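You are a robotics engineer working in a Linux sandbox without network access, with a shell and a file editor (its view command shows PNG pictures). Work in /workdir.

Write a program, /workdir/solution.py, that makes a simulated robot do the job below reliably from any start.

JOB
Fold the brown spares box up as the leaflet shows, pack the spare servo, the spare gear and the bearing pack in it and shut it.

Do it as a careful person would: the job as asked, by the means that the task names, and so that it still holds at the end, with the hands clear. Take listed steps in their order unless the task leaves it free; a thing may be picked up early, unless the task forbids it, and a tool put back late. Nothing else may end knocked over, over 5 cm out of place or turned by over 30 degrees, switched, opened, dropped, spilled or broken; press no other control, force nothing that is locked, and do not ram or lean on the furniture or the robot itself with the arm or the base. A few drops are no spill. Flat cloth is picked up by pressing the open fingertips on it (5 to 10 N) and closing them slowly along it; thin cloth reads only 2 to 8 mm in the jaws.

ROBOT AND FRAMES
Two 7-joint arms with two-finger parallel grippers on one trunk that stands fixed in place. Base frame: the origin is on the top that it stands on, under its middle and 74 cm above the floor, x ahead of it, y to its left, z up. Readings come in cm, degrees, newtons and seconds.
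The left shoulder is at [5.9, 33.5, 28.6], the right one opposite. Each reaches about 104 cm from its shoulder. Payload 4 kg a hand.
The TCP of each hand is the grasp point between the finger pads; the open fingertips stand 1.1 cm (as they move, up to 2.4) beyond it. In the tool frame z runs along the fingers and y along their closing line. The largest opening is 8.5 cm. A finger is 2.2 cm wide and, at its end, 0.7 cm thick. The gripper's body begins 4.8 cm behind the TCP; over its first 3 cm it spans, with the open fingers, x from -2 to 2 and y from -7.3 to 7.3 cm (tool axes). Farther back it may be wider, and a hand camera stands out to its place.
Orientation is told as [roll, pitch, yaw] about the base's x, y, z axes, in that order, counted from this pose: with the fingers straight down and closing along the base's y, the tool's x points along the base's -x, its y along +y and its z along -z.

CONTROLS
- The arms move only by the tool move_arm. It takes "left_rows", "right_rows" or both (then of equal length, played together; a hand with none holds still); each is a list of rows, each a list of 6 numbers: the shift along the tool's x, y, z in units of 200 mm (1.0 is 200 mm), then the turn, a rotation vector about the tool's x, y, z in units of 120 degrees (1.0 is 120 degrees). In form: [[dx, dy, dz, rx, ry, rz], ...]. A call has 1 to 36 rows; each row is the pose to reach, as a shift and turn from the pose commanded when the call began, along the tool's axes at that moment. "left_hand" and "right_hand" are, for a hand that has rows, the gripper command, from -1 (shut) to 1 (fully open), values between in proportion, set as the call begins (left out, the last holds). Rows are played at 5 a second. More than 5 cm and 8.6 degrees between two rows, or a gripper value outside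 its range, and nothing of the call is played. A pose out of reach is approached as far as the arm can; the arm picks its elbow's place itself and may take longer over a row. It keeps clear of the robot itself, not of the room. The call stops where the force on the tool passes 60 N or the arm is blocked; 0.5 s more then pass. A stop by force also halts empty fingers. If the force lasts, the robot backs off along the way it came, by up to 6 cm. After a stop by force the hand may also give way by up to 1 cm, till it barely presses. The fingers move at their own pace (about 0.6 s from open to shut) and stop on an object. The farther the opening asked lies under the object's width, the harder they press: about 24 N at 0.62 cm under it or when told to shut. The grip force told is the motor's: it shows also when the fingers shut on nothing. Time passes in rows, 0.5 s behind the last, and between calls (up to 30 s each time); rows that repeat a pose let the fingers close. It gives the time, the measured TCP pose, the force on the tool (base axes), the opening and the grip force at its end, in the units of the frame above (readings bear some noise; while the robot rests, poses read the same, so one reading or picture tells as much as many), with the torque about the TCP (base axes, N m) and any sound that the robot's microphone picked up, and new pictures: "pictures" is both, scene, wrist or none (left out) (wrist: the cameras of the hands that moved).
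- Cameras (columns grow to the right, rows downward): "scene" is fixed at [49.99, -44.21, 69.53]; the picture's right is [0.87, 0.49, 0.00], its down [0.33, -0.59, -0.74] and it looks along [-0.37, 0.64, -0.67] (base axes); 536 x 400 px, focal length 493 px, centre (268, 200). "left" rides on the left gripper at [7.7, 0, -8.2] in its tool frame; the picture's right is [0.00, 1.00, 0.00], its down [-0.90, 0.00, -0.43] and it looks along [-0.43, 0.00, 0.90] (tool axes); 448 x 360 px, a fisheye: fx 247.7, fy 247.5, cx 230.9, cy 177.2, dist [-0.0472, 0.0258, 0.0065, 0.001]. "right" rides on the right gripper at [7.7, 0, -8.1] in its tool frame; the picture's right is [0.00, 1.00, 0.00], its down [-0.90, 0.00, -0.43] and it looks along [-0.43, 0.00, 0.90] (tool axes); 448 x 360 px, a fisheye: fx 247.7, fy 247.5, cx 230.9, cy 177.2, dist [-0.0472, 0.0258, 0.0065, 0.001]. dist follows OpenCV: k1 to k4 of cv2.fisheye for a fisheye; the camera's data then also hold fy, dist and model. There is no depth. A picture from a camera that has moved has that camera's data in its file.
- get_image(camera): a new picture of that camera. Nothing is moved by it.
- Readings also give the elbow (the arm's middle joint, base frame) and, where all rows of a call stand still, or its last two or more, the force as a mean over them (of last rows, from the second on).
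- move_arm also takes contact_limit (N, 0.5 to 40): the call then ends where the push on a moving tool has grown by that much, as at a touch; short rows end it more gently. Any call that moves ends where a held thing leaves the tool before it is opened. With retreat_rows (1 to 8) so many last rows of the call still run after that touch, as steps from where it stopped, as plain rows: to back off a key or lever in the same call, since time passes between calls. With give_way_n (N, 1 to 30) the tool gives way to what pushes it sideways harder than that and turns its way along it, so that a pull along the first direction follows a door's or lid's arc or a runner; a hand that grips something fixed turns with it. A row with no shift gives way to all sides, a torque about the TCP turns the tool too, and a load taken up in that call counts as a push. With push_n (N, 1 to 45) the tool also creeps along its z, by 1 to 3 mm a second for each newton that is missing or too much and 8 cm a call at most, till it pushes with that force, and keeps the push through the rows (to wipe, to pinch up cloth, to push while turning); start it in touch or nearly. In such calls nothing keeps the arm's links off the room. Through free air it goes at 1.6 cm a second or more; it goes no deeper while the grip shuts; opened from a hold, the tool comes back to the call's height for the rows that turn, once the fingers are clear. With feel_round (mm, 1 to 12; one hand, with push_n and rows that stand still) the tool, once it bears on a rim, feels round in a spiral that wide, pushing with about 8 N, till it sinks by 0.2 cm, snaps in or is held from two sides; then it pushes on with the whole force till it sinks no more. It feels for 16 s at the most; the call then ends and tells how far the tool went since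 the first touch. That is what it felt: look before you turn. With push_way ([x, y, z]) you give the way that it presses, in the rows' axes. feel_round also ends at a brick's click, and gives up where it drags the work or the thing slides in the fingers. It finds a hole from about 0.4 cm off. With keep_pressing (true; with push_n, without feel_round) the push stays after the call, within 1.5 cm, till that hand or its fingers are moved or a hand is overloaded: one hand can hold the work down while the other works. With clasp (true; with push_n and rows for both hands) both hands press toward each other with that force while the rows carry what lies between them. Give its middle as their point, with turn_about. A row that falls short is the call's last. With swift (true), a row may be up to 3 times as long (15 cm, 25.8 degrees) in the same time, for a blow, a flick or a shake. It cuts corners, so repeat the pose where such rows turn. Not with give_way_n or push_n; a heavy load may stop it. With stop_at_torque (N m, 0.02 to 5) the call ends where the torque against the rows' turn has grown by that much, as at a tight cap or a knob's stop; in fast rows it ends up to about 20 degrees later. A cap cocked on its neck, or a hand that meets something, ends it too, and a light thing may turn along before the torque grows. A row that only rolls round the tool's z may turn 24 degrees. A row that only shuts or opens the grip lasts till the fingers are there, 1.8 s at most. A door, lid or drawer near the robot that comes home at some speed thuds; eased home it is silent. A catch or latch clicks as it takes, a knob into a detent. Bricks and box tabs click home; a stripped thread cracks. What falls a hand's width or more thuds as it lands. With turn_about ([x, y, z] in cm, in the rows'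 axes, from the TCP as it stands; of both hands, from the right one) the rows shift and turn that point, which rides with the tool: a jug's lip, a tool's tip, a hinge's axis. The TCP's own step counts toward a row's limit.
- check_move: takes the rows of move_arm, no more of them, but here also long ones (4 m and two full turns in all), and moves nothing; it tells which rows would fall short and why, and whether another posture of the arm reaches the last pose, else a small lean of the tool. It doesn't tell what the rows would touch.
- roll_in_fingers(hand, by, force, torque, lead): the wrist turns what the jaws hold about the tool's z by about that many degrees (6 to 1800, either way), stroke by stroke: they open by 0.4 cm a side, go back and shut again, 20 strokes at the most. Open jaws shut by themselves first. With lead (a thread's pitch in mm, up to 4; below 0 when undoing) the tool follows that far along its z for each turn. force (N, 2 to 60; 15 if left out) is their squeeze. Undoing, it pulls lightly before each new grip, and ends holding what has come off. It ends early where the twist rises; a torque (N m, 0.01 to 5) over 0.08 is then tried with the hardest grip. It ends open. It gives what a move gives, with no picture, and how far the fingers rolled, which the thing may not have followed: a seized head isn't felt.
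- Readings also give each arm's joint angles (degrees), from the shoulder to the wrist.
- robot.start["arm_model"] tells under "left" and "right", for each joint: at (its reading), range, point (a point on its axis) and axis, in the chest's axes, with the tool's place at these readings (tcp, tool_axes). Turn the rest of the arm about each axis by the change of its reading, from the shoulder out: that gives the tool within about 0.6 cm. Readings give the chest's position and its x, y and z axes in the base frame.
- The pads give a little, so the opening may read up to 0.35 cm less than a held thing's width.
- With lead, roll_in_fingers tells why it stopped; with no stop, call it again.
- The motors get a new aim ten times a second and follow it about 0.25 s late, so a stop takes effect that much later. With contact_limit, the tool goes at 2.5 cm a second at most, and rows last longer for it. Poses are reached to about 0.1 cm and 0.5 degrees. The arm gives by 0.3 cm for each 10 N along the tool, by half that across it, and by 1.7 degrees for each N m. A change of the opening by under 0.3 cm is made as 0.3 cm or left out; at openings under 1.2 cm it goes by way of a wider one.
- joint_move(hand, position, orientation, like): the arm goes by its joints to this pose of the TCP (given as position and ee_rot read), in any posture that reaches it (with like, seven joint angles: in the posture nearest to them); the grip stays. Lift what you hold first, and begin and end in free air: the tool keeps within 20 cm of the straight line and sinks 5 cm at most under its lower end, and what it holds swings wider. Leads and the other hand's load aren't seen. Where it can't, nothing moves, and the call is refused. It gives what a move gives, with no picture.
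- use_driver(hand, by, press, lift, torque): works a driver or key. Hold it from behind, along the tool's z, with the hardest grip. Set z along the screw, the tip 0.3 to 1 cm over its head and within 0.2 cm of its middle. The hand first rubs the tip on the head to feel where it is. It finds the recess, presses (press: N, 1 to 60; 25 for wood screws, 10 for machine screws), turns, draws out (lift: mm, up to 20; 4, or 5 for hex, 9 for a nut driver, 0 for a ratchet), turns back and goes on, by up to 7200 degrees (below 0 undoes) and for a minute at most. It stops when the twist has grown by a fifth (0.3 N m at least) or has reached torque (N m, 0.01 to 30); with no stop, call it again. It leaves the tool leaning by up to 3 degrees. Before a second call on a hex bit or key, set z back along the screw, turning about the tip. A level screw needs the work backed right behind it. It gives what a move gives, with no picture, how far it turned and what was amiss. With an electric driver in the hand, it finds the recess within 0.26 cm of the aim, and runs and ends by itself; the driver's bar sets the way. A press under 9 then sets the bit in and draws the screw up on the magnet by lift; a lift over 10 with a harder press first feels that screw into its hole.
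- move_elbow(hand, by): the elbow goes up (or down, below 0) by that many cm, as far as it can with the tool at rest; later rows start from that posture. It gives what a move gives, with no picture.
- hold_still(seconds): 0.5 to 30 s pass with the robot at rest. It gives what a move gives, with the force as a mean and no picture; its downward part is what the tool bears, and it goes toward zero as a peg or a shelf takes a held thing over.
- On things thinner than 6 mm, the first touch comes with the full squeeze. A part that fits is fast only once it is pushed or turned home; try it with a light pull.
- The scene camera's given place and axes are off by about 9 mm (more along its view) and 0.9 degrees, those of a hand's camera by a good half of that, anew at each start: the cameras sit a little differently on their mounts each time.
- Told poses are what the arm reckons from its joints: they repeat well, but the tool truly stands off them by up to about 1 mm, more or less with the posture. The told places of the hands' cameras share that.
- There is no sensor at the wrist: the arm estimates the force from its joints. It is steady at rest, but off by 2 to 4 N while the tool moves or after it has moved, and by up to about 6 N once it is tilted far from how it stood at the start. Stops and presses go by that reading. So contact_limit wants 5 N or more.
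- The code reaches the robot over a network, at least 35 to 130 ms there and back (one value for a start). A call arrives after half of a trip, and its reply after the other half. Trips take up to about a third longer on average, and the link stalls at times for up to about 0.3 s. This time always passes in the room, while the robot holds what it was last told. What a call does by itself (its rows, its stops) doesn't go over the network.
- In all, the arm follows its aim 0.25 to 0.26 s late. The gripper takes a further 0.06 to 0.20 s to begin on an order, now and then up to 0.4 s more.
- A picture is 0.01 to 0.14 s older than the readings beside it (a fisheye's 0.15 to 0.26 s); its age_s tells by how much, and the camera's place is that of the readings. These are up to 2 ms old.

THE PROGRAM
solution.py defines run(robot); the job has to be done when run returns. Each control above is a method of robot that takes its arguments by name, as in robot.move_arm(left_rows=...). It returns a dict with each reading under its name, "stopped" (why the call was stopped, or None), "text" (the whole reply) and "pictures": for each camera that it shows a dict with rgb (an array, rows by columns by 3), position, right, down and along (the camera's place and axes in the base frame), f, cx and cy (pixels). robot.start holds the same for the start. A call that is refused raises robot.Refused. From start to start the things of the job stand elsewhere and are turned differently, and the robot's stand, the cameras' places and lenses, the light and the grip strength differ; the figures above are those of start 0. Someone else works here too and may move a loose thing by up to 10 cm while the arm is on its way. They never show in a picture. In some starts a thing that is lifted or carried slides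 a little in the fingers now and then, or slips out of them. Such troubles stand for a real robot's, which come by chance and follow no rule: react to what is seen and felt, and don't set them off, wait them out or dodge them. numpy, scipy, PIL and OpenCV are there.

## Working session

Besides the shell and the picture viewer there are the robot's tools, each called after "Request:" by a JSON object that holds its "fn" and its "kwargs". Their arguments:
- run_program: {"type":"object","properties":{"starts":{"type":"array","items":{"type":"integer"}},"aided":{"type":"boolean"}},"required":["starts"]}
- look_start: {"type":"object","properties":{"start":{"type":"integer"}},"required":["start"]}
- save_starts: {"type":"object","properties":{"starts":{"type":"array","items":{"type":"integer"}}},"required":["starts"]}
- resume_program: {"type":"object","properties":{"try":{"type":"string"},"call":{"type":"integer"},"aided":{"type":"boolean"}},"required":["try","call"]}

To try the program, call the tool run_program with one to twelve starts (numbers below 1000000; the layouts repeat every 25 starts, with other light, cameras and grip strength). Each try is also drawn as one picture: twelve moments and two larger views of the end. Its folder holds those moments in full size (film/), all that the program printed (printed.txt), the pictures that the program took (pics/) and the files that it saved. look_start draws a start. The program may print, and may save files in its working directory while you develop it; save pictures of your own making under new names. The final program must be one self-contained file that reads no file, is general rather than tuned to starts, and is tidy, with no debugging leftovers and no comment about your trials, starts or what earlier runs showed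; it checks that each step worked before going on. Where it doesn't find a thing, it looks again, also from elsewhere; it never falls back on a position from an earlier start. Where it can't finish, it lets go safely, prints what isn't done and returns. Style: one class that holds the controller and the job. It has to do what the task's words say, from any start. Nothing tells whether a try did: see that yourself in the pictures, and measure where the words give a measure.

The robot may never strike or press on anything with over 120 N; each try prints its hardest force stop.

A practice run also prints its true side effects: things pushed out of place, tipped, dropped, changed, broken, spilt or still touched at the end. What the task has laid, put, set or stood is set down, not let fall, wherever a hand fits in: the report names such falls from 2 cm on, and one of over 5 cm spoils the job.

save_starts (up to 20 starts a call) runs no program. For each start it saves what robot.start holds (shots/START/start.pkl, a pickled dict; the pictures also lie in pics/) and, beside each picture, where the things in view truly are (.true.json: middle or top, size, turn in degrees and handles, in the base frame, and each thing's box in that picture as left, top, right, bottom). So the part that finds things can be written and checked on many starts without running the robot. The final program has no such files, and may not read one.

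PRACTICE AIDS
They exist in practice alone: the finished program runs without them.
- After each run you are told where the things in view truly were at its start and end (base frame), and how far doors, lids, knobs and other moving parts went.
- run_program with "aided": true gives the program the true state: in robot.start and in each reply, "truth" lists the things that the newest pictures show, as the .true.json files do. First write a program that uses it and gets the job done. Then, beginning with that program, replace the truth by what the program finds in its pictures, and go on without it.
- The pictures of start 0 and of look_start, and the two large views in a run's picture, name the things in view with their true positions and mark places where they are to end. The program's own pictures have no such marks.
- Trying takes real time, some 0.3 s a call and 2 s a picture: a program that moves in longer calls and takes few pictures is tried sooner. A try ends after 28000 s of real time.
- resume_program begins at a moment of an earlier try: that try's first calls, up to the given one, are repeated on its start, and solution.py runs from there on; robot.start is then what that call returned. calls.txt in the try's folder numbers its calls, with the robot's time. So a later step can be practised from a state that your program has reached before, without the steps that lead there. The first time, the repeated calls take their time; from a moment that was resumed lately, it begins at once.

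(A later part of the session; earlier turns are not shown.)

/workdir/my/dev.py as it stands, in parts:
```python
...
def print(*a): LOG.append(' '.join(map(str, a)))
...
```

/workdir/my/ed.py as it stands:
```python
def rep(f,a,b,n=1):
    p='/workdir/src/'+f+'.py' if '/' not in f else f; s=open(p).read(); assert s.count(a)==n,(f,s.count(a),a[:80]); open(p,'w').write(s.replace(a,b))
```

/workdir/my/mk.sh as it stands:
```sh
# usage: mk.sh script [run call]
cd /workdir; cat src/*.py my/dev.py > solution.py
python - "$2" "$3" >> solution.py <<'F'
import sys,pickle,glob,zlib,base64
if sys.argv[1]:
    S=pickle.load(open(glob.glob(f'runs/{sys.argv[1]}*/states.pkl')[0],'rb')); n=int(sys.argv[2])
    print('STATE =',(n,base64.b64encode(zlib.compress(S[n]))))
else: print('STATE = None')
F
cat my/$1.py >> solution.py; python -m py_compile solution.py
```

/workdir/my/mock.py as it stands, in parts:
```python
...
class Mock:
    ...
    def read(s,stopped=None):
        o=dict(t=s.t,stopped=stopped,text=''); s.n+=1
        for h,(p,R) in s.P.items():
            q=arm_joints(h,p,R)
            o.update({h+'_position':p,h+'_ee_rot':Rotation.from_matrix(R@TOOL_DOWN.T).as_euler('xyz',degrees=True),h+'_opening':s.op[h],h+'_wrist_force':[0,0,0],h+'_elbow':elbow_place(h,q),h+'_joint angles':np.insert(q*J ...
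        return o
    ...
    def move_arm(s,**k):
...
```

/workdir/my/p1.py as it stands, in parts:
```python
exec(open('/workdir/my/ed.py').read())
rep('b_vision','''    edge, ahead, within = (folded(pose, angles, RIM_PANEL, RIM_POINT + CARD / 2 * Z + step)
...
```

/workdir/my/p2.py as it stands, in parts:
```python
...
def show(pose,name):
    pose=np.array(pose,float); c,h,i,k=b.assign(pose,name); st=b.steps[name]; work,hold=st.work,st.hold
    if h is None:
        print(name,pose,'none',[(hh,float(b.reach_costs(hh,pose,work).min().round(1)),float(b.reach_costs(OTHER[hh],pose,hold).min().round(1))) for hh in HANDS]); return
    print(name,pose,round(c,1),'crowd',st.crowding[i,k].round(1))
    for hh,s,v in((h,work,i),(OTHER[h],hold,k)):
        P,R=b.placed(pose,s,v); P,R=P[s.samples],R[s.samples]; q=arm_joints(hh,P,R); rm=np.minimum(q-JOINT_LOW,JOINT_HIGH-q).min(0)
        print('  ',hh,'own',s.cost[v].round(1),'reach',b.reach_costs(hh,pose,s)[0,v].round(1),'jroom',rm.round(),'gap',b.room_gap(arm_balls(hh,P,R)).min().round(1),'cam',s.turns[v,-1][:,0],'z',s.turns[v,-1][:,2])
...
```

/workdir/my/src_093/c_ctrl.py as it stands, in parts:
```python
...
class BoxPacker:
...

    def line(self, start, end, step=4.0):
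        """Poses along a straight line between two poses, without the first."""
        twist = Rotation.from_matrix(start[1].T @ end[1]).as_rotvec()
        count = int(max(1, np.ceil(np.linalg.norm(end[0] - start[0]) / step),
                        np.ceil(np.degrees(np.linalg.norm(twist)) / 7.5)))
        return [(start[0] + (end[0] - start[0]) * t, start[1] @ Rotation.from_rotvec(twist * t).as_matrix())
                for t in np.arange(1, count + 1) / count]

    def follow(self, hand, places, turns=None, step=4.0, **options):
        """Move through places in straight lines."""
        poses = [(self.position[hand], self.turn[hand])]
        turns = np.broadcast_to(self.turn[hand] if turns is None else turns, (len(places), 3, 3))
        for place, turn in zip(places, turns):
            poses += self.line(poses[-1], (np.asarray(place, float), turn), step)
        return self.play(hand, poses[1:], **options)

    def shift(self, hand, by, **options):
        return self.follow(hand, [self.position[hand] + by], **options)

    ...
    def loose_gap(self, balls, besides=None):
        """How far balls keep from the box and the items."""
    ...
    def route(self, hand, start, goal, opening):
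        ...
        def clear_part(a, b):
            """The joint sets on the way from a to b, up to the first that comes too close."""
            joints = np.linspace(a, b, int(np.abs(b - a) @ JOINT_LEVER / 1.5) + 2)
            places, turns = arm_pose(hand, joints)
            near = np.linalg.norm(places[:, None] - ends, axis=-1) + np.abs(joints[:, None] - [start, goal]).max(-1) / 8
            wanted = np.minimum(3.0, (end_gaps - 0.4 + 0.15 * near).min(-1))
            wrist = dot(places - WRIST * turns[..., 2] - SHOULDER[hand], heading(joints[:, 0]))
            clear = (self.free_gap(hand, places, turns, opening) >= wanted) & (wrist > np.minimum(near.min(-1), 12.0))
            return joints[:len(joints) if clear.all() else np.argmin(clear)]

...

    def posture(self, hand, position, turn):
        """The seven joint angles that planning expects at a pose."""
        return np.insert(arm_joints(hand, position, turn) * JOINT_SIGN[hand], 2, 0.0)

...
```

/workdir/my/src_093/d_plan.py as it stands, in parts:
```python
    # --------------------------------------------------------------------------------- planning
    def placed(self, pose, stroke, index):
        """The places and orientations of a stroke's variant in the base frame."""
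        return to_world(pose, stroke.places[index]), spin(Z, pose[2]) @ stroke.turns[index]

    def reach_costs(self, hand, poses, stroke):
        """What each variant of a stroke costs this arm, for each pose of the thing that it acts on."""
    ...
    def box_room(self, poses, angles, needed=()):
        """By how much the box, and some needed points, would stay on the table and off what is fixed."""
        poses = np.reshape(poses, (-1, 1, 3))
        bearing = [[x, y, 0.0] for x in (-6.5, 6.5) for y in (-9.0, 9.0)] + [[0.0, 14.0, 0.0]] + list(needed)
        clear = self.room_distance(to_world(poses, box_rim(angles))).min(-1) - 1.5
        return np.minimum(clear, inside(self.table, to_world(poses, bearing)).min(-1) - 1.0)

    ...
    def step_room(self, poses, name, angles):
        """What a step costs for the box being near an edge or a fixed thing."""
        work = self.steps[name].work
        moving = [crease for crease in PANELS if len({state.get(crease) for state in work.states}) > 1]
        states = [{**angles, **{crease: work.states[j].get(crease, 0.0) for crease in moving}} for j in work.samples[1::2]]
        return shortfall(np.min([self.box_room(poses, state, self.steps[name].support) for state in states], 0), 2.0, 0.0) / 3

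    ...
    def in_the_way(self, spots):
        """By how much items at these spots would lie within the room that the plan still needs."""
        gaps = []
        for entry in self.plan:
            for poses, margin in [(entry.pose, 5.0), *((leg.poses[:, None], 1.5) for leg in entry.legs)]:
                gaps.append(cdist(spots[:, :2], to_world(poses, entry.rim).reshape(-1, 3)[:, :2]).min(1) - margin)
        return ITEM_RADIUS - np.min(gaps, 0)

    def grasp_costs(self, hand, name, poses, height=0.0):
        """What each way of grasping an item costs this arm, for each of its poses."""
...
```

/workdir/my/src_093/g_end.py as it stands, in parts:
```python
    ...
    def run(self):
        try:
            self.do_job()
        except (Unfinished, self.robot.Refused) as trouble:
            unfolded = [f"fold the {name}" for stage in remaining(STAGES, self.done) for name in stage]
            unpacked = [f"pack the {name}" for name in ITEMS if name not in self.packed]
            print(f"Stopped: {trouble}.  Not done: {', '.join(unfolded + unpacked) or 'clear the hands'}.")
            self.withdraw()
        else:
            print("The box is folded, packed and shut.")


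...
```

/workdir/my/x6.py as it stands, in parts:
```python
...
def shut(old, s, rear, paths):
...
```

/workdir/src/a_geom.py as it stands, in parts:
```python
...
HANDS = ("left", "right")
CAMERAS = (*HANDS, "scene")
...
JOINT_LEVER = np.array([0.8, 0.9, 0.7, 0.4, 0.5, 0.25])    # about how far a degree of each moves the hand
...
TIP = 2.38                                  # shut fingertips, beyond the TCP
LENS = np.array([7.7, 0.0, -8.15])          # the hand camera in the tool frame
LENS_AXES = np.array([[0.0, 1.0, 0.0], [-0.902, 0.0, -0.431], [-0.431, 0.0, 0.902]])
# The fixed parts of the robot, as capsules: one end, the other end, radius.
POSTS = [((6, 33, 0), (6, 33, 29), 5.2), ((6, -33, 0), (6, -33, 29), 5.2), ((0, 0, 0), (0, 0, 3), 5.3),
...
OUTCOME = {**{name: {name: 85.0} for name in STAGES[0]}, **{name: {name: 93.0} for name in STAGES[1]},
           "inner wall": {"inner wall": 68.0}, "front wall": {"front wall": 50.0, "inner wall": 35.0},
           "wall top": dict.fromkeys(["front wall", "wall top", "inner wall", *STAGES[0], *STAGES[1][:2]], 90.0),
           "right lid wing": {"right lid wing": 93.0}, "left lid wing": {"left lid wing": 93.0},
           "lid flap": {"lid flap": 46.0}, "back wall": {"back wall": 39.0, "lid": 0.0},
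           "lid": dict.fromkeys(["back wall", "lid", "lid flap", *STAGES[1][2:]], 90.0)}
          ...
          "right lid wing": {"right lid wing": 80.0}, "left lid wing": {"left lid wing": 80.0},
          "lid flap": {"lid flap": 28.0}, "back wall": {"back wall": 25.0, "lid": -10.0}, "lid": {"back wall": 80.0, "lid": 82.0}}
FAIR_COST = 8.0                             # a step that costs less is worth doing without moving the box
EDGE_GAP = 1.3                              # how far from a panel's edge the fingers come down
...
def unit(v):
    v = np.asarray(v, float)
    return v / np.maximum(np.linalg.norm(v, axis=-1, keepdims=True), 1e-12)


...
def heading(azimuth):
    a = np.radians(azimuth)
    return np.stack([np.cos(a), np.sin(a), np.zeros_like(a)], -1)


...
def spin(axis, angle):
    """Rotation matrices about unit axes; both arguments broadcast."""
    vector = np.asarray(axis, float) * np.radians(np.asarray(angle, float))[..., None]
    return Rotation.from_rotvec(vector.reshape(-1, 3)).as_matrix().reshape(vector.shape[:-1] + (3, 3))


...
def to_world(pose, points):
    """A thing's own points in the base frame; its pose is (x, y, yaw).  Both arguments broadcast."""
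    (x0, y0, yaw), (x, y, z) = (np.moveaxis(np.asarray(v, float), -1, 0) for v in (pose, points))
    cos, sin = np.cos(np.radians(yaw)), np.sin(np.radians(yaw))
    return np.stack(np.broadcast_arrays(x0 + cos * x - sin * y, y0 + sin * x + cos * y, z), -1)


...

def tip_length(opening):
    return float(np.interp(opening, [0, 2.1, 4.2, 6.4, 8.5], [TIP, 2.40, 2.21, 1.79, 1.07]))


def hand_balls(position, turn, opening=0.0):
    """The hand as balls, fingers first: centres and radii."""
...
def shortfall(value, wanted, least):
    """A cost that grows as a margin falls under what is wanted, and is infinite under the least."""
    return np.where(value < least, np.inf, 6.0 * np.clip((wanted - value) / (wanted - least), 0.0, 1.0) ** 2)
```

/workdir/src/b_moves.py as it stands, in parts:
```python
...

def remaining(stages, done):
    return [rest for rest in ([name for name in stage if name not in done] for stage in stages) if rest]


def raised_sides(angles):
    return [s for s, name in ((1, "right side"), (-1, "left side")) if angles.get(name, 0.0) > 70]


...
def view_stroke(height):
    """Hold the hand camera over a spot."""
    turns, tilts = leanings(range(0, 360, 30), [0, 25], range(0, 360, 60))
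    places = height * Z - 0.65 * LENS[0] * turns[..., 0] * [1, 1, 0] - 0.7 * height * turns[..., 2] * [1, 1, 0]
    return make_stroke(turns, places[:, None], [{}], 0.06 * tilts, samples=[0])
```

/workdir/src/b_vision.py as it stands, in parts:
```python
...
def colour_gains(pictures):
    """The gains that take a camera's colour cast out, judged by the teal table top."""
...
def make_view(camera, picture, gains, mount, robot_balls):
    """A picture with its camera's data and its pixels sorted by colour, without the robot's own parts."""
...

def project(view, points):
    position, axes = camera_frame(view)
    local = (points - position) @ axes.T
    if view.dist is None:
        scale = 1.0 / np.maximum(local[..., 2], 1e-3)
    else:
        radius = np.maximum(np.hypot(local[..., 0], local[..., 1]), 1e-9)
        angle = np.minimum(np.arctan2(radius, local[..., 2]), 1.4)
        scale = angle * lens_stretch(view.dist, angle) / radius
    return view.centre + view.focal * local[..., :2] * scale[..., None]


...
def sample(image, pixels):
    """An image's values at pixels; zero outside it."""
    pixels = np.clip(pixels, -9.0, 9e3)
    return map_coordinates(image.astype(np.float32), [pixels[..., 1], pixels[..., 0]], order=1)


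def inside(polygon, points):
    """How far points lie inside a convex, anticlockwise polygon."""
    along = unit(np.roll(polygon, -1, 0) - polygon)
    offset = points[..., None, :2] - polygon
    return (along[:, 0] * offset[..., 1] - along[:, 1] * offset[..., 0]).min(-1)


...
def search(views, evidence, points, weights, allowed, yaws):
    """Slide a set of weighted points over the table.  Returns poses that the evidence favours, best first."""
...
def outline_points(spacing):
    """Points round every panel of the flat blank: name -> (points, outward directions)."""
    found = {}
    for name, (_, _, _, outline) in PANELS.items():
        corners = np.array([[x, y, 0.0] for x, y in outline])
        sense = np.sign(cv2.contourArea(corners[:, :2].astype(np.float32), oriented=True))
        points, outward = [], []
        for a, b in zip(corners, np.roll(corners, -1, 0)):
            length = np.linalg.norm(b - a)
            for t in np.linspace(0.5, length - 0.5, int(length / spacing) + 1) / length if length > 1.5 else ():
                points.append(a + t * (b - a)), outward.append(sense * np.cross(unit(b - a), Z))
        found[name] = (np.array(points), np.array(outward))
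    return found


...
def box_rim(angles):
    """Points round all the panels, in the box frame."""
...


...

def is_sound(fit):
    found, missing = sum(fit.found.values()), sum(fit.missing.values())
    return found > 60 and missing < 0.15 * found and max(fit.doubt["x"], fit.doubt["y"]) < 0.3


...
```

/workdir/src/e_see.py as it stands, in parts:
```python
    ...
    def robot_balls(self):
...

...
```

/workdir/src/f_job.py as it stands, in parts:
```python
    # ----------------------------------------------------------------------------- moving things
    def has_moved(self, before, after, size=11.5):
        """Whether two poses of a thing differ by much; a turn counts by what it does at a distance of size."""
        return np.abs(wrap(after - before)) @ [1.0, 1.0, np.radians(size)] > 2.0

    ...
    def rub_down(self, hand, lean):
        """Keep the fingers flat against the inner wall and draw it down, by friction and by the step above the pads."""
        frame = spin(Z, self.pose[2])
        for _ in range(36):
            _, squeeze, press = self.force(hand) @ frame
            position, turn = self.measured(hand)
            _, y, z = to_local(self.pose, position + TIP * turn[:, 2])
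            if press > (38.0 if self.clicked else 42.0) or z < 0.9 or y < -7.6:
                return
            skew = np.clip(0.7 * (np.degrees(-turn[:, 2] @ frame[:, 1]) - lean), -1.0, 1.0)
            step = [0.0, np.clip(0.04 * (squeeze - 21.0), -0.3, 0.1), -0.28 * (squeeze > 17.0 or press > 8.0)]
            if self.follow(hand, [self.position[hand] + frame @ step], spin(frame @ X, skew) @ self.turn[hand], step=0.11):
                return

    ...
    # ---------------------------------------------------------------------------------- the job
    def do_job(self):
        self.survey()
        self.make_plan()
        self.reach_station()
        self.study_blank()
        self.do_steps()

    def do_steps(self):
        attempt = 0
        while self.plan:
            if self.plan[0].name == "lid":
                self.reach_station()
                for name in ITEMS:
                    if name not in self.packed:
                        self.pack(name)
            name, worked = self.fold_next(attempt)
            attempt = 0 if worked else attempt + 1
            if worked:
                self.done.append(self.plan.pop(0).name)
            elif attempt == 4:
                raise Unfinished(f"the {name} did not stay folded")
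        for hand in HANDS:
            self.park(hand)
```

```bash
cd /workdir && sed -i 's/def look(s, step=None, likely=True)/def look(s, step=None, likely=True, shots=None)/' my/mock.py; grep -n "def look" my/mock.py | cut -c1-100; python - <<'E'
exec(open('/workdir/my/ed.py').read())
rep('a_geom','''          "lid flap": {"lid flap": 28.0}, "back wall": {"back wall": 25.0, "lid": -10.0}, "lid": {"back wall": 80.0, "lid": 82.0}}''','''          "lid flap": {"lid flap": 28.0}, "back wall": {"back wall": 24.0, "lid": -10.0},
          "lid": {"back wall": 80.0, "lid": 82.0}}''')
E
awk 'length>120 {print FILENAME":"FNR": "$0}' src/*.py | cut -c5-220; python -m pyflakes --version; python -m pycodestyle --version
```

```text
38:    def look(s,step=None,likely=True): s.angles={**s.angles,**OUTCOME.get(step,{})}; return True
b_moves.py:246:     support = [[x, y, 0.0] for x in (-6.0, 6.0) for y in {"inner wall": [-15.0], "back wall": [22.0]}.get(name, [25.0] * ("lid " in name))]
b_vision.py:27:         focal=np.array([picture["f"], picture.get("fy", picture["f"])]), centre=np.array([picture["cx"], picture["cy"]]),
b_vision.py:47:     view.vivid = {"spare servo": (light > 185) & (warm < -0.012), "spare gear": warm > 0.25, "bearing pack": yellow > 0.245}
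b_vision.py:54:     return view.position + view.mount[:3] @ view.axes, Rotation.from_rotvec(view.mount[3:], degrees=True).as_matrix() @ view.axes
b_vision.py:107:     count, labels, stats, _ = cv2.connectedComponentsWithStats(cv2.morphologyEx(bare, cv2.MORPH_OPEN, np.ones((5, 5), np.uint8)))
b_vision.py:174:     yaws = [yaw for yaw in range(-180, 180, 2) if not walls or any(heading(yaw - 90.0) @ inward > 0.75 for _, inward in walls)]
b_vision.py:231:     return search(views, evidence, np.concatenate([within, beyond]), [1.0] * len(within) + [-1.0] * len(beyond), allowed, yaws)
b_vision.py:265:     redness, card, table = (sample(image, line) for image in (view.redness, view.colours["card"], view.colours["table"]))
b_vision.py:314:         result = least_squares(errors, values, loss="soft_l1", f_scale=max(0.7, 3.0 * reach), x_scale=leeway, max_nfev=8)
b_vision.py:366:         score += 2.0 * (seen * np.minimum(contrast - 0.6, 1.5 * facing) - sample(view.colours["table"], project(view, within))).sum()
b_vision.py:426:             cut = pixels.min() < 1 or (pixels > view.size - 2).any() or sample(shrouded, pixels).mean() > 0.2 + 0.25 * tumbled
b_vision.py:427:             if cut or distance > 2.6 * (view.position[2] - 1.0) or not 0.4 < area < 3.0 or inside(table, top.mean(0)) < 0:
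c_ctrl.py:54:             rows = [[*(turn.T @ (p - start) / 20.0), *(Rotation.from_matrix(turn.T @ r).as_rotvec(degrees=True) / 120.0)]
c_ctrl.py:206:             joints += list(np.linspace(joints[-1], stops[0], int(np.abs(stops[0] - joints[-1]) @ JOINT_LEVER / 1.5) + 2)[1:])
c_ctrl.py:234:             self.reading = self.robot.joint_move(hand=hand, position=position.tolist(), orientation=orientation.tolist(),
d_plan.py:67:             ways.append(start + (goal - start) * shares + self.random.normal(0, min(attempt / 40, 1), shares.shape) * scatter)
d_plan.py:70:             paths = [np.linspace(a, b, int(np.abs((b - a) / [2.0, 2.0, 4.0]).max()) + 2) for a, b in zip(stops, stops[1:])]
d_plan.py:81:         states = [{**angles, **{crease: work.states[j].get(crease, 0.0) for crease in moving}} for j in work.samples[1::2]]
d_plan.py:82:         return shortfall(np.min([self.box_room(poses, state, self.steps[name].support) for state in states], 0), 2.0, 0.0) / 3
d_plan.py:95:                         steps, worth, state = steps + [(name, cost)], worth + FAIR_COST - cost, {**state, **OUTCOME[name]}
d_plan.py:163:         costs = np.array([self.grasp_costs(hand, name, self.items[name][None]) + self.grasp_costs(hand, name, goals, height)
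d_plan.py:172:         spots = spots[(self.in_the_way(spots) < -1.5) & (cdist(spots, to_world(self.pose, box_rim(self.angles))).min(1) > 8)]
e_see.py:9:         return [(camera, self.robot.get_image(camera=camera)["pictures"][camera], self.robot_balls()) for camera in cameras]
e_see.py:12:         return [make_view(camera, picture, self.gains[camera], self.mounts[camera], balls) for camera, picture, balls in shots]
e_see.py:19:         cost = self.reach_costs(hand, pose, stroke)[0] + shortfall(self.loose_gap(hand_balls(places[:, 0], turns[:, 0])), 4.0, 2.0)
e_see.py:53:             self.gains = {camera: colour_gains([picture for name, picture, _ in shots if name == camera]) for camera in CAMERAS}
f_job.py:66:         fingers = hand_balls(to_world(frames[:, None], stroke.places[:, 1]), spin(Z, ways)[:, None] @ stroke.turns[:, 1])
f_job.py:284:             if self.follow(hand, [self.position[hand] + frame @ step], spin(frame @ X, skew) @ self.turn[hand], step=0.11):
python3.13: No module named pyflakes
python3.13: No module named pycodestyle
```

```bash
cd /workdir && sed -i 's/def look(s,step=None,likely=True)/def look(s,step=None,likely=True,shots=None)/' my/mock.py; python - <<'E'
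exec(open('/workdir/my/ed.py').read())
rep('b_moves','''    support = [[x, y, 0.0] for x in (-6.0, 6.0) for y in {"inner wall": [-15.0], "back wall": [22.0]}.get(name, [25.0] * ("lid " in name))]
''','''    support = [[x, SUPPORT[name], 0.0] for x in (-6.0, 6.0) if name in SUPPORT]
''')
rep('a_geom','''FAIR_COST = 8.0''','''# Where along the blank these steps need the table under it.
SUPPORT = {"inner wall": -15.0, "right lid wing": 25.0, "left lid wing": 25.0, "lid flap": 25.0, "back wall": 22.0}
FAIR_COST = 8.0''')
rep('b_vision','''        focal=np.array([picture["f"], picture.get("fy", picture["f"])]), centre=np.array([picture["cx"], picture["cy"]]),
''','''        focal=np.array([picture["f"], picture.get("fy", picture["f"])]),
        centre=np.array([picture["cx"], picture["cy"]]),
''')
rep('b_vision','''    view.vivid = {"spare servo": (light > 185) & (warm < -0.012), "spare gear": warm > 0.25, "bearing pack": yellow > 0.245}
''','''    view.vivid = {"spare servo": (light > 185) & (warm < -0.012), "spare gear": warm > 0.25,
                  "bearing pack": yellow > 0.245}
''')
rep('b_vision','''    return view.position + view.mount[:3] @ view.axes, Rotation.from_rotvec(view.mount[3:], degrees=True).as_matrix() @ view.axes
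''','''    turn = Rotation.from_rotvec(view.mount[3:], degrees=True).as_matrix()
    return view.position + view.mount[:3] @ view.axes, turn @ view.axes
''')
rep('b_vision','''    count, labels, stats, _ = cv2.connectedComponentsWithStats(cv2.morphologyEx(bare, cv2.MORPH_OPEN, np.ones((5, 5), np.uint8)))
''','''    bare = cv2.morphologyEx(bare, cv2.MORPH_OPEN, np.ones((5, 5), np.uint8))
    count, labels, stats, _ = cv2.connectedComponentsWithStats(bare)
''')
rep('b_vision','''    yaws = [yaw for yaw in range(-180, 180, 2) if not walls or any(heading(yaw - 90.0) @ inward > 0.75 for _, inward in walls)]
''','''    yaws = [yaw for yaw in range(-180, 180, 2)
            if not walls or any(heading(yaw - 90.0) @ inward > 0.75 for _, inward in walls)]
''')
rep('b_vision','''    return search(views, evidence, np.concatenate([within, beyond]), [1.0] * len(within) + [-1.0] * len(beyond), allowed, yaws)
''','''    weights = [1.0] * len(within) + [-1.0] * len(beyond)
    return search(views, evidence, np.concatenate([within, beyond]), weights, allowed, yaws)
''')
rep('b_vision','''    redness, card, table = (sample(image, line) for image in (view.redness, view.colours["card"], view.colours["table"]))
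''','''    redness = sample(view.redness, line)
    card, table = (sample(view.colours[name], line) for name in ("card", "table"))
''')
rep('b_vision','''        result = least_squares(errors, values, loss="soft_l1", f_scale=max(0.7, 3.0 * reach), x_scale=leeway, max_nfev=8)
''','''        result = least_squares(errors, values, loss="soft_l1", f_scale=max(0.7, 3.0 * reach), x_scale=leeway,
                               max_nfev=8)
''')
rep('b_vision','''        score += 2.0 * (seen * np.minimum(contrast - 0.6, 1.5 * facing) - sample(view.colours["table"], project(view, within))).sum()
''','''        bare = sample(view.colours["table"], project(view, within))
        score += 2.0 * (seen * np.minimum(contrast - 0.6, 1.5 * facing) - bare).sum()
''')
rep('b_vision','''            cut = pixels.min() < 1 or (pixels > view.size - 2).any() or sample(shrouded, pixels).mean() > 0.2 + 0.25 * tumbled
            if cut or distance > 2.6 * (view.position[2] - 1.0) or not 0.4 < area < 3.0 or inside(table, top.mean(0)) < 0:
                continue
''','''            cut = pixels.min() < 1 or (pixels > view.size - 2).any()
            covered = sample(shrouded, pixels).mean() > 0.2 + 0.25 * tumbled
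            astray = distance > 2.6 * (view.position[2] - 1.0) or inside(table, top.mean(0)) < 0
            if cut or covered or astray or not 0.4 < area < 3.0:
                continue
''')
rep('c_ctrl','''            rows = [[*(turn.T @ (p - start) / 20.0), *(Rotation.from_matrix(turn.T @ r).as_rotvec(degrees=True) / 120.0)]
                    for p, r in batch]
            self.reading = self.robot.move_arm(**{hand + "_rows": np.array(rows).tolist()}, **options)
''','''            places, turns = (np.array(part) for part in zip(*batch))
            twists = Rotation.from_matrix(turn.T @ turns).as_rotvec(degrees=True)
            rows = np.hstack([(places - start) @ turn / 20.0, twists / 120.0])
            self.reading = self.robot.move_arm(**{hand + "_rows": rows.tolist()}, **options)
''')
rep('c_ctrl','''            joints = np.linspace(a, b, int(np.abs(b - a) @ JOINT_LEVER / 1.5) + 2)
''','''            joints = joint_line(a, b)
''')
rep('c_ctrl','''            joints += list(np.linspace(joints[-1], stops[0], int(np.abs(stops[0] - joints[-1]) @ JOINT_LEVER / 1.5) + 2)[1:])
''','''            joints += list(joint_line(joints[-1], stops[0])[1:])
''')
rep('a_geom','''def tip_length(opening):''','''def joint_line(a, b):
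    """Joint sets from a to b, close enough together to check the way by."""
    return np.linspace(a, b, int(np.abs(b - a) @ JOINT_LEVER / 1.5) + 2)


def tip_length(opening):''')
rep('c_ctrl','''            self.reading = self.robot.joint_move(hand=hand, position=position.tolist(), orientation=orientation.tolist(),
                                                 like=self.posture(hand, position, turn).tolist())
''','''            self.reading = self.robot.joint_move(
                hand=hand, position=position.tolist(), orientation=orientation.tolist(),
                like=self.posture(hand, position, turn).tolist())
''')
rep('d_plan','''            ways.append(start + (goal - start) * shares + self.random.normal(0, min(attempt / 40, 1), shares.shape) * scatter)
''','''            detours = self.random.normal(0, min(attempt / 40, 1), shares.shape) * scatter
            ways.append(start + (goal - start) * shares + detours)
''')
rep('d_plan','''            paths = [np.linspace(a, b, int(np.abs((b - a) / [2.0, 2.0, 4.0]).max()) + 2) for a, b in zip(stops, stops[1:])]
''','''            paths = [np.linspace(a, b, int(np.abs((b - a) / [2.0, 2.0, 4.0]).max()) + 2)
                     for a, b in zip(stops, stops[1:])]
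''')
rep('d_plan','''        work = self.steps[name].work
        moving''','''        work, support = self.steps[name].work, self.steps[name].support
        moving''')
rep('d_plan','''        states = [{**angles, **{crease: work.states[j].get(crease, 0.0) for crease in moving}} for j in work.samples[1::2]]
        return shortfall(np.min([self.box_room(poses, state, self.steps[name].support) for state in states], 0), 2.0, 0.0) / 3
''','''        states = [{**angles, **{crease: work.states[j].get(crease, 0.0) for crease in moving}}
                  for j in work.samples[1::2]]
        return shortfall(np.min([self.box_room(poses, state, support) for state in states], 0), 2.0, 0.0) / 3
''')
rep('d_plan','''                        steps, worth, state = steps + [(name, cost)], worth + FAIR_COST - cost, {**state, **OUTCOME[name]}
''','''                        steps.append((name, cost))
                        worth, state = worth + FAIR_COST - cost, {**state, **OUTCOME[name]}
''')
rep('d_plan','''        costs = np.array([self.grasp_costs(hand, name, self.items[name][None]) + self.grasp_costs(hand, name, goals, height)
                          + tolls[:, None] for hand in HANDS])
''','''        costs = np.array([self.grasp_costs(hand, name, self.items[name][None])
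                          + self.grasp_costs(hand, name, goals, height) + tolls[:, None] for hand in HANDS])
''')
rep('d_plan','''        spots = spots[(self.in_the_way(spots) < -1.5) & (cdist(spots, to_world(self.pose, box_rim(self.angles))).min(1) > 8)]
''','''        spots = spots[self.in_the_way(spots) < -1.5]
        spots = spots[cdist(spots, to_world(self.pose, box_rim(self.angles))).min(1) > 8]
''')
rep('e_see','''        return [(camera, self.robot.get_image(camera=camera)["pictures"][camera], self.robot_balls()) for camera in cameras]
''','''        balls = self.robot_balls()
        return [(camera, self.robot.get_image(camera=camera)["pictures"][camera], balls) for camera in cameras]
''')
rep('e_see','''        return [make_view(camera, picture, self.gains[camera], self.mounts[camera], balls) for camera, picture, balls in shots]
''','''        return [make_view(camera, picture, self.gains[camera], self.mounts[camera], balls)
                for camera, picture, balls in shots]
''')
rep('e_see','''        cost = self.reach_costs(hand, pose, stroke)[0] + shortfall(self.loose_gap(hand_balls(places[:, 0], turns[:, 0])), 4.0, 2.0)
''','''        cost = self.reach_costs(hand, pose, stroke)[0]
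        cost += shortfall(self.loose_gap(hand_balls(places[:, 0], turns[:, 0])), 4.0, 2.0)
''')
rep('e_see','''            self.gains = {camera: colour_gains([picture for name, picture, _ in shots if name == camera]) for camera in CAMERAS}
''','''            for camera in CAMERAS:
                self.gains[camera] = colour_gains([picture for name, picture, _ in shots if name == camera])
''')
rep('f_job','''        fingers = hand_balls(to_world(frames[:, None], stroke.places[:, 1]), spin(Z, ways)[:, None] @ stroke.turns[:, 1])
''','''        fingers = hand_balls(to_world(frames[:, None], stroke.places[:, 1]),
                             spin(Z, ways)[:, None] @ stroke.turns[:, 1])
''')
rep('f_job','''            if self.follow(hand, [self.position[hand] + frame @ step], spin(frame @ X, skew) @ self.turn[hand], step=0.11):
''','''            if self.shift(hand, frame @ step, turns=spin(frame @ X, skew) @ self.turn[hand], step=0.11):
''')
rep('b_vision','''                points.append(a + t * (b - a)), outward.append(sense * np.cross(unit(b - a), Z))
''','''                points.append(a + t * (b - a))
                outward.append(sense * np.cross(unit(b - a), Z))
''')
rep('g_end','''        except (Unfinished, self.robot.Refused) as trouble:
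''','''        except Exception as trouble:            # whatever stops the job, the hands must let go safely
''')
E
cat src/*.py > /tmp/all.py; awk 'length>120' /tmp/all.py; python - <<'E'
import ast,re,collections
src=open('/tmp/all.py').read(); t=ast.parse(src)
names=[]
for n in ast.walk(t):
    if isinstance(n,(ast.FunctionDef,ast.ClassDef)): names.append(n.name)
for n in t.body:
    if isinstance(n,ast.Assign):
        for x in ast.walk(n.targets[0]):
            if isinstance(x,ast.Name): names.append(x.id)
for n in names:
    c=len(re.findall(r'\b'+n+r'\b',src))
    if c<2: print('unused',n)
# unused locals / args
for f in ast.walk(t):
    if isinstance(f,ast.FunctionDef):
        st={x.id for x in ast.walk(f) if isinstance(x,ast.Name) and isinstance(x.ctx,ast.Store)}|{a.arg for a in f.args.args}
        ld={x.id for x in ast.walk(f) if isinstance(x,ast.Name) and isinstance(x.ctx,ast.Load)}
        u=st-ld-{'_'}
        if u: print(f.name,u)
print([f.name for f in ast.walk(t) if isinstance(f,ast.FunctionDef) and not ast.get_docstring(f)])
E
```

```text
unused __init__
unused LENS_AXES
line {'self'}
posture {'self'}
placed {'self'}
has_moved {'self'}
['_mirrored', 'unit', 'wrap', 'heading', 'azimuth_of', 'dot', 'to_local', 'segment_distance', 'elbow_place', 'joint_room', 'tip_length', 'post_balls', 'roll_stroke', 'remaining', 'raised_sides', 'lens_stretch', 'project', 'merit', 'is_sound', 'run', 'state', 'behind', 'on_flap', 'unpack', 'errors', '__init__', 'measured', 'resync', 'opening', 'force', 'wait', 'shift', 'grip', 'room_distance', 'standing_balls', 'robot_balls', 'views_of', 'do_job', 'do_steps', 'run', 'joined', 'nearest', 'balls', 'worth_at', 'grid', 'holding', 'part', 'enough', 'errors']
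```

```bash
cd /workdir && python - <<'E'
exec(open('/workdir/my/ed.py').read())
rep('a_geom','''LENS = np.array([7.7, 0.0, -8.15])          # the hand camera in the tool frame
LENS_AXES = np.array([[0.0, 1.0, 0.0], [-0.902, 0.0, -0.431], [-0.431, 0.0, 0.902]])
''','''LENS = 7.7                                  # how far the hand camera stands out along the tool's x
''')
rep('b_moves','0.65 * LENS[0] *','0.65 * LENS *')
rep('c_ctrl','    def line(self, start, end, step=4.0):','    @staticmethod\n    def line(start, end, step=4.0):')
rep('c_ctrl','    def posture(self, hand, position, turn):','    @staticmethod\n    def posture(hand, position, turn):')
rep('d_plan','    def placed(self, pose, stroke, index):','    @staticmethod\n    def placed(pose, stroke, index):')
rep('f_job','    def has_moved(self, before, after, size=11.5):','    @staticmethod\n    def has_moved(before, after, size=11.5):')
rep('f_job','''    def do_job(self):
''','''    def do_job(self):
        """Look round, plan, and work through the plan."""
''')
rep('f_job','''    def do_steps(self):
''','''    def do_steps(self):
        """Fold step by step, trying each up to four times, and pack the items before the lid is shut."""
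''')
rep('b_vision','''def project(view, points):
''','''def project(view, points):
    """The pixels at which points show."""
''')
rep('b_vision','''def is_sound(fit):
''','''def is_sound(fit):
    """Whether a fit rests on enough edges, with few against it."""
''')
rep('b_moves','''def remaining(stages, done):
''','''def remaining(stages, done):
    """The stages without the steps that are done."""
''')
rep('b_moves','''def raised_sides(angles):
''','''def raised_sides(angles):
    """The signs of x at which a side wall is up."""
''')
rep('a_geom','''def tip_length(opening):
''','''def tip_length(opening):
    """How far the fingertips stand beyond the TCP."""
''')
E
grep -n "LENS" src/*.py my/dev.py my/mock.py | cut -c1-120; sh my/mk.sh jv; python my/mock.py 11 2>&1 | tail -3 | cut -c1-200; sh my/mk.sh jv
```

```text
src/a_geom.py:30:LENS = 7.7                                  # how far the hand camera stands out along the tool's x
src/b_moves.py:305:    places = height * Z - 0.65 * LENS * turns[..., 0] * [1, 1, 0] - 0.7 * height * turns[..., 2] * [1
11 ok t=898 calls=462 cpu=21 parks=10 tows=5 cal=7  servo[32. 42.]->l[46. 62.] gear[22. 40.]->l[54. 54.] pack[ 13. -22.]->r[ 22. -26.] servo[46. 62.]->l[22. 31.] gear[54. 54.]->l[28. 34.] pack[ 22. -2
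```

```bash
cd /workdir && ls && wc -l solution.py src/*.py && cat my/mk.sh
```

```text
__pycache__
my
pics
runs
shots
solution.py
src
start0
  2343 solution.py
   316 src/a_geom.py
   306 src/b_moves.py
   463 src/b_vision.py
   306 src/c_ctrl.py
   180 src/d_plan.py
   151 src/e_see.py
   428 src/f_job.py
    26 src/g_end.py
  4519 total
# usage: mk.sh script [run call]
cd /workdir; cat src/*.py my/dev.py > solution.py
python - "$2" "$3" >> solution.py <<'F'
import sys,pickle,glob,zlib,base64
if sys.argv[1]:
    S=pickle.load(open(glob.glob(f'runs/{sys.argv[1]}*/states.pkl')[0],'rb')); n=int(sys.argv[2])
    print('STATE =',(n,base64.b64encode(zlib.compress(S[n]))))
else: print('STATE = None')
F
cat my/$1.py >> solution.py; python -m py_compile solution.py
```

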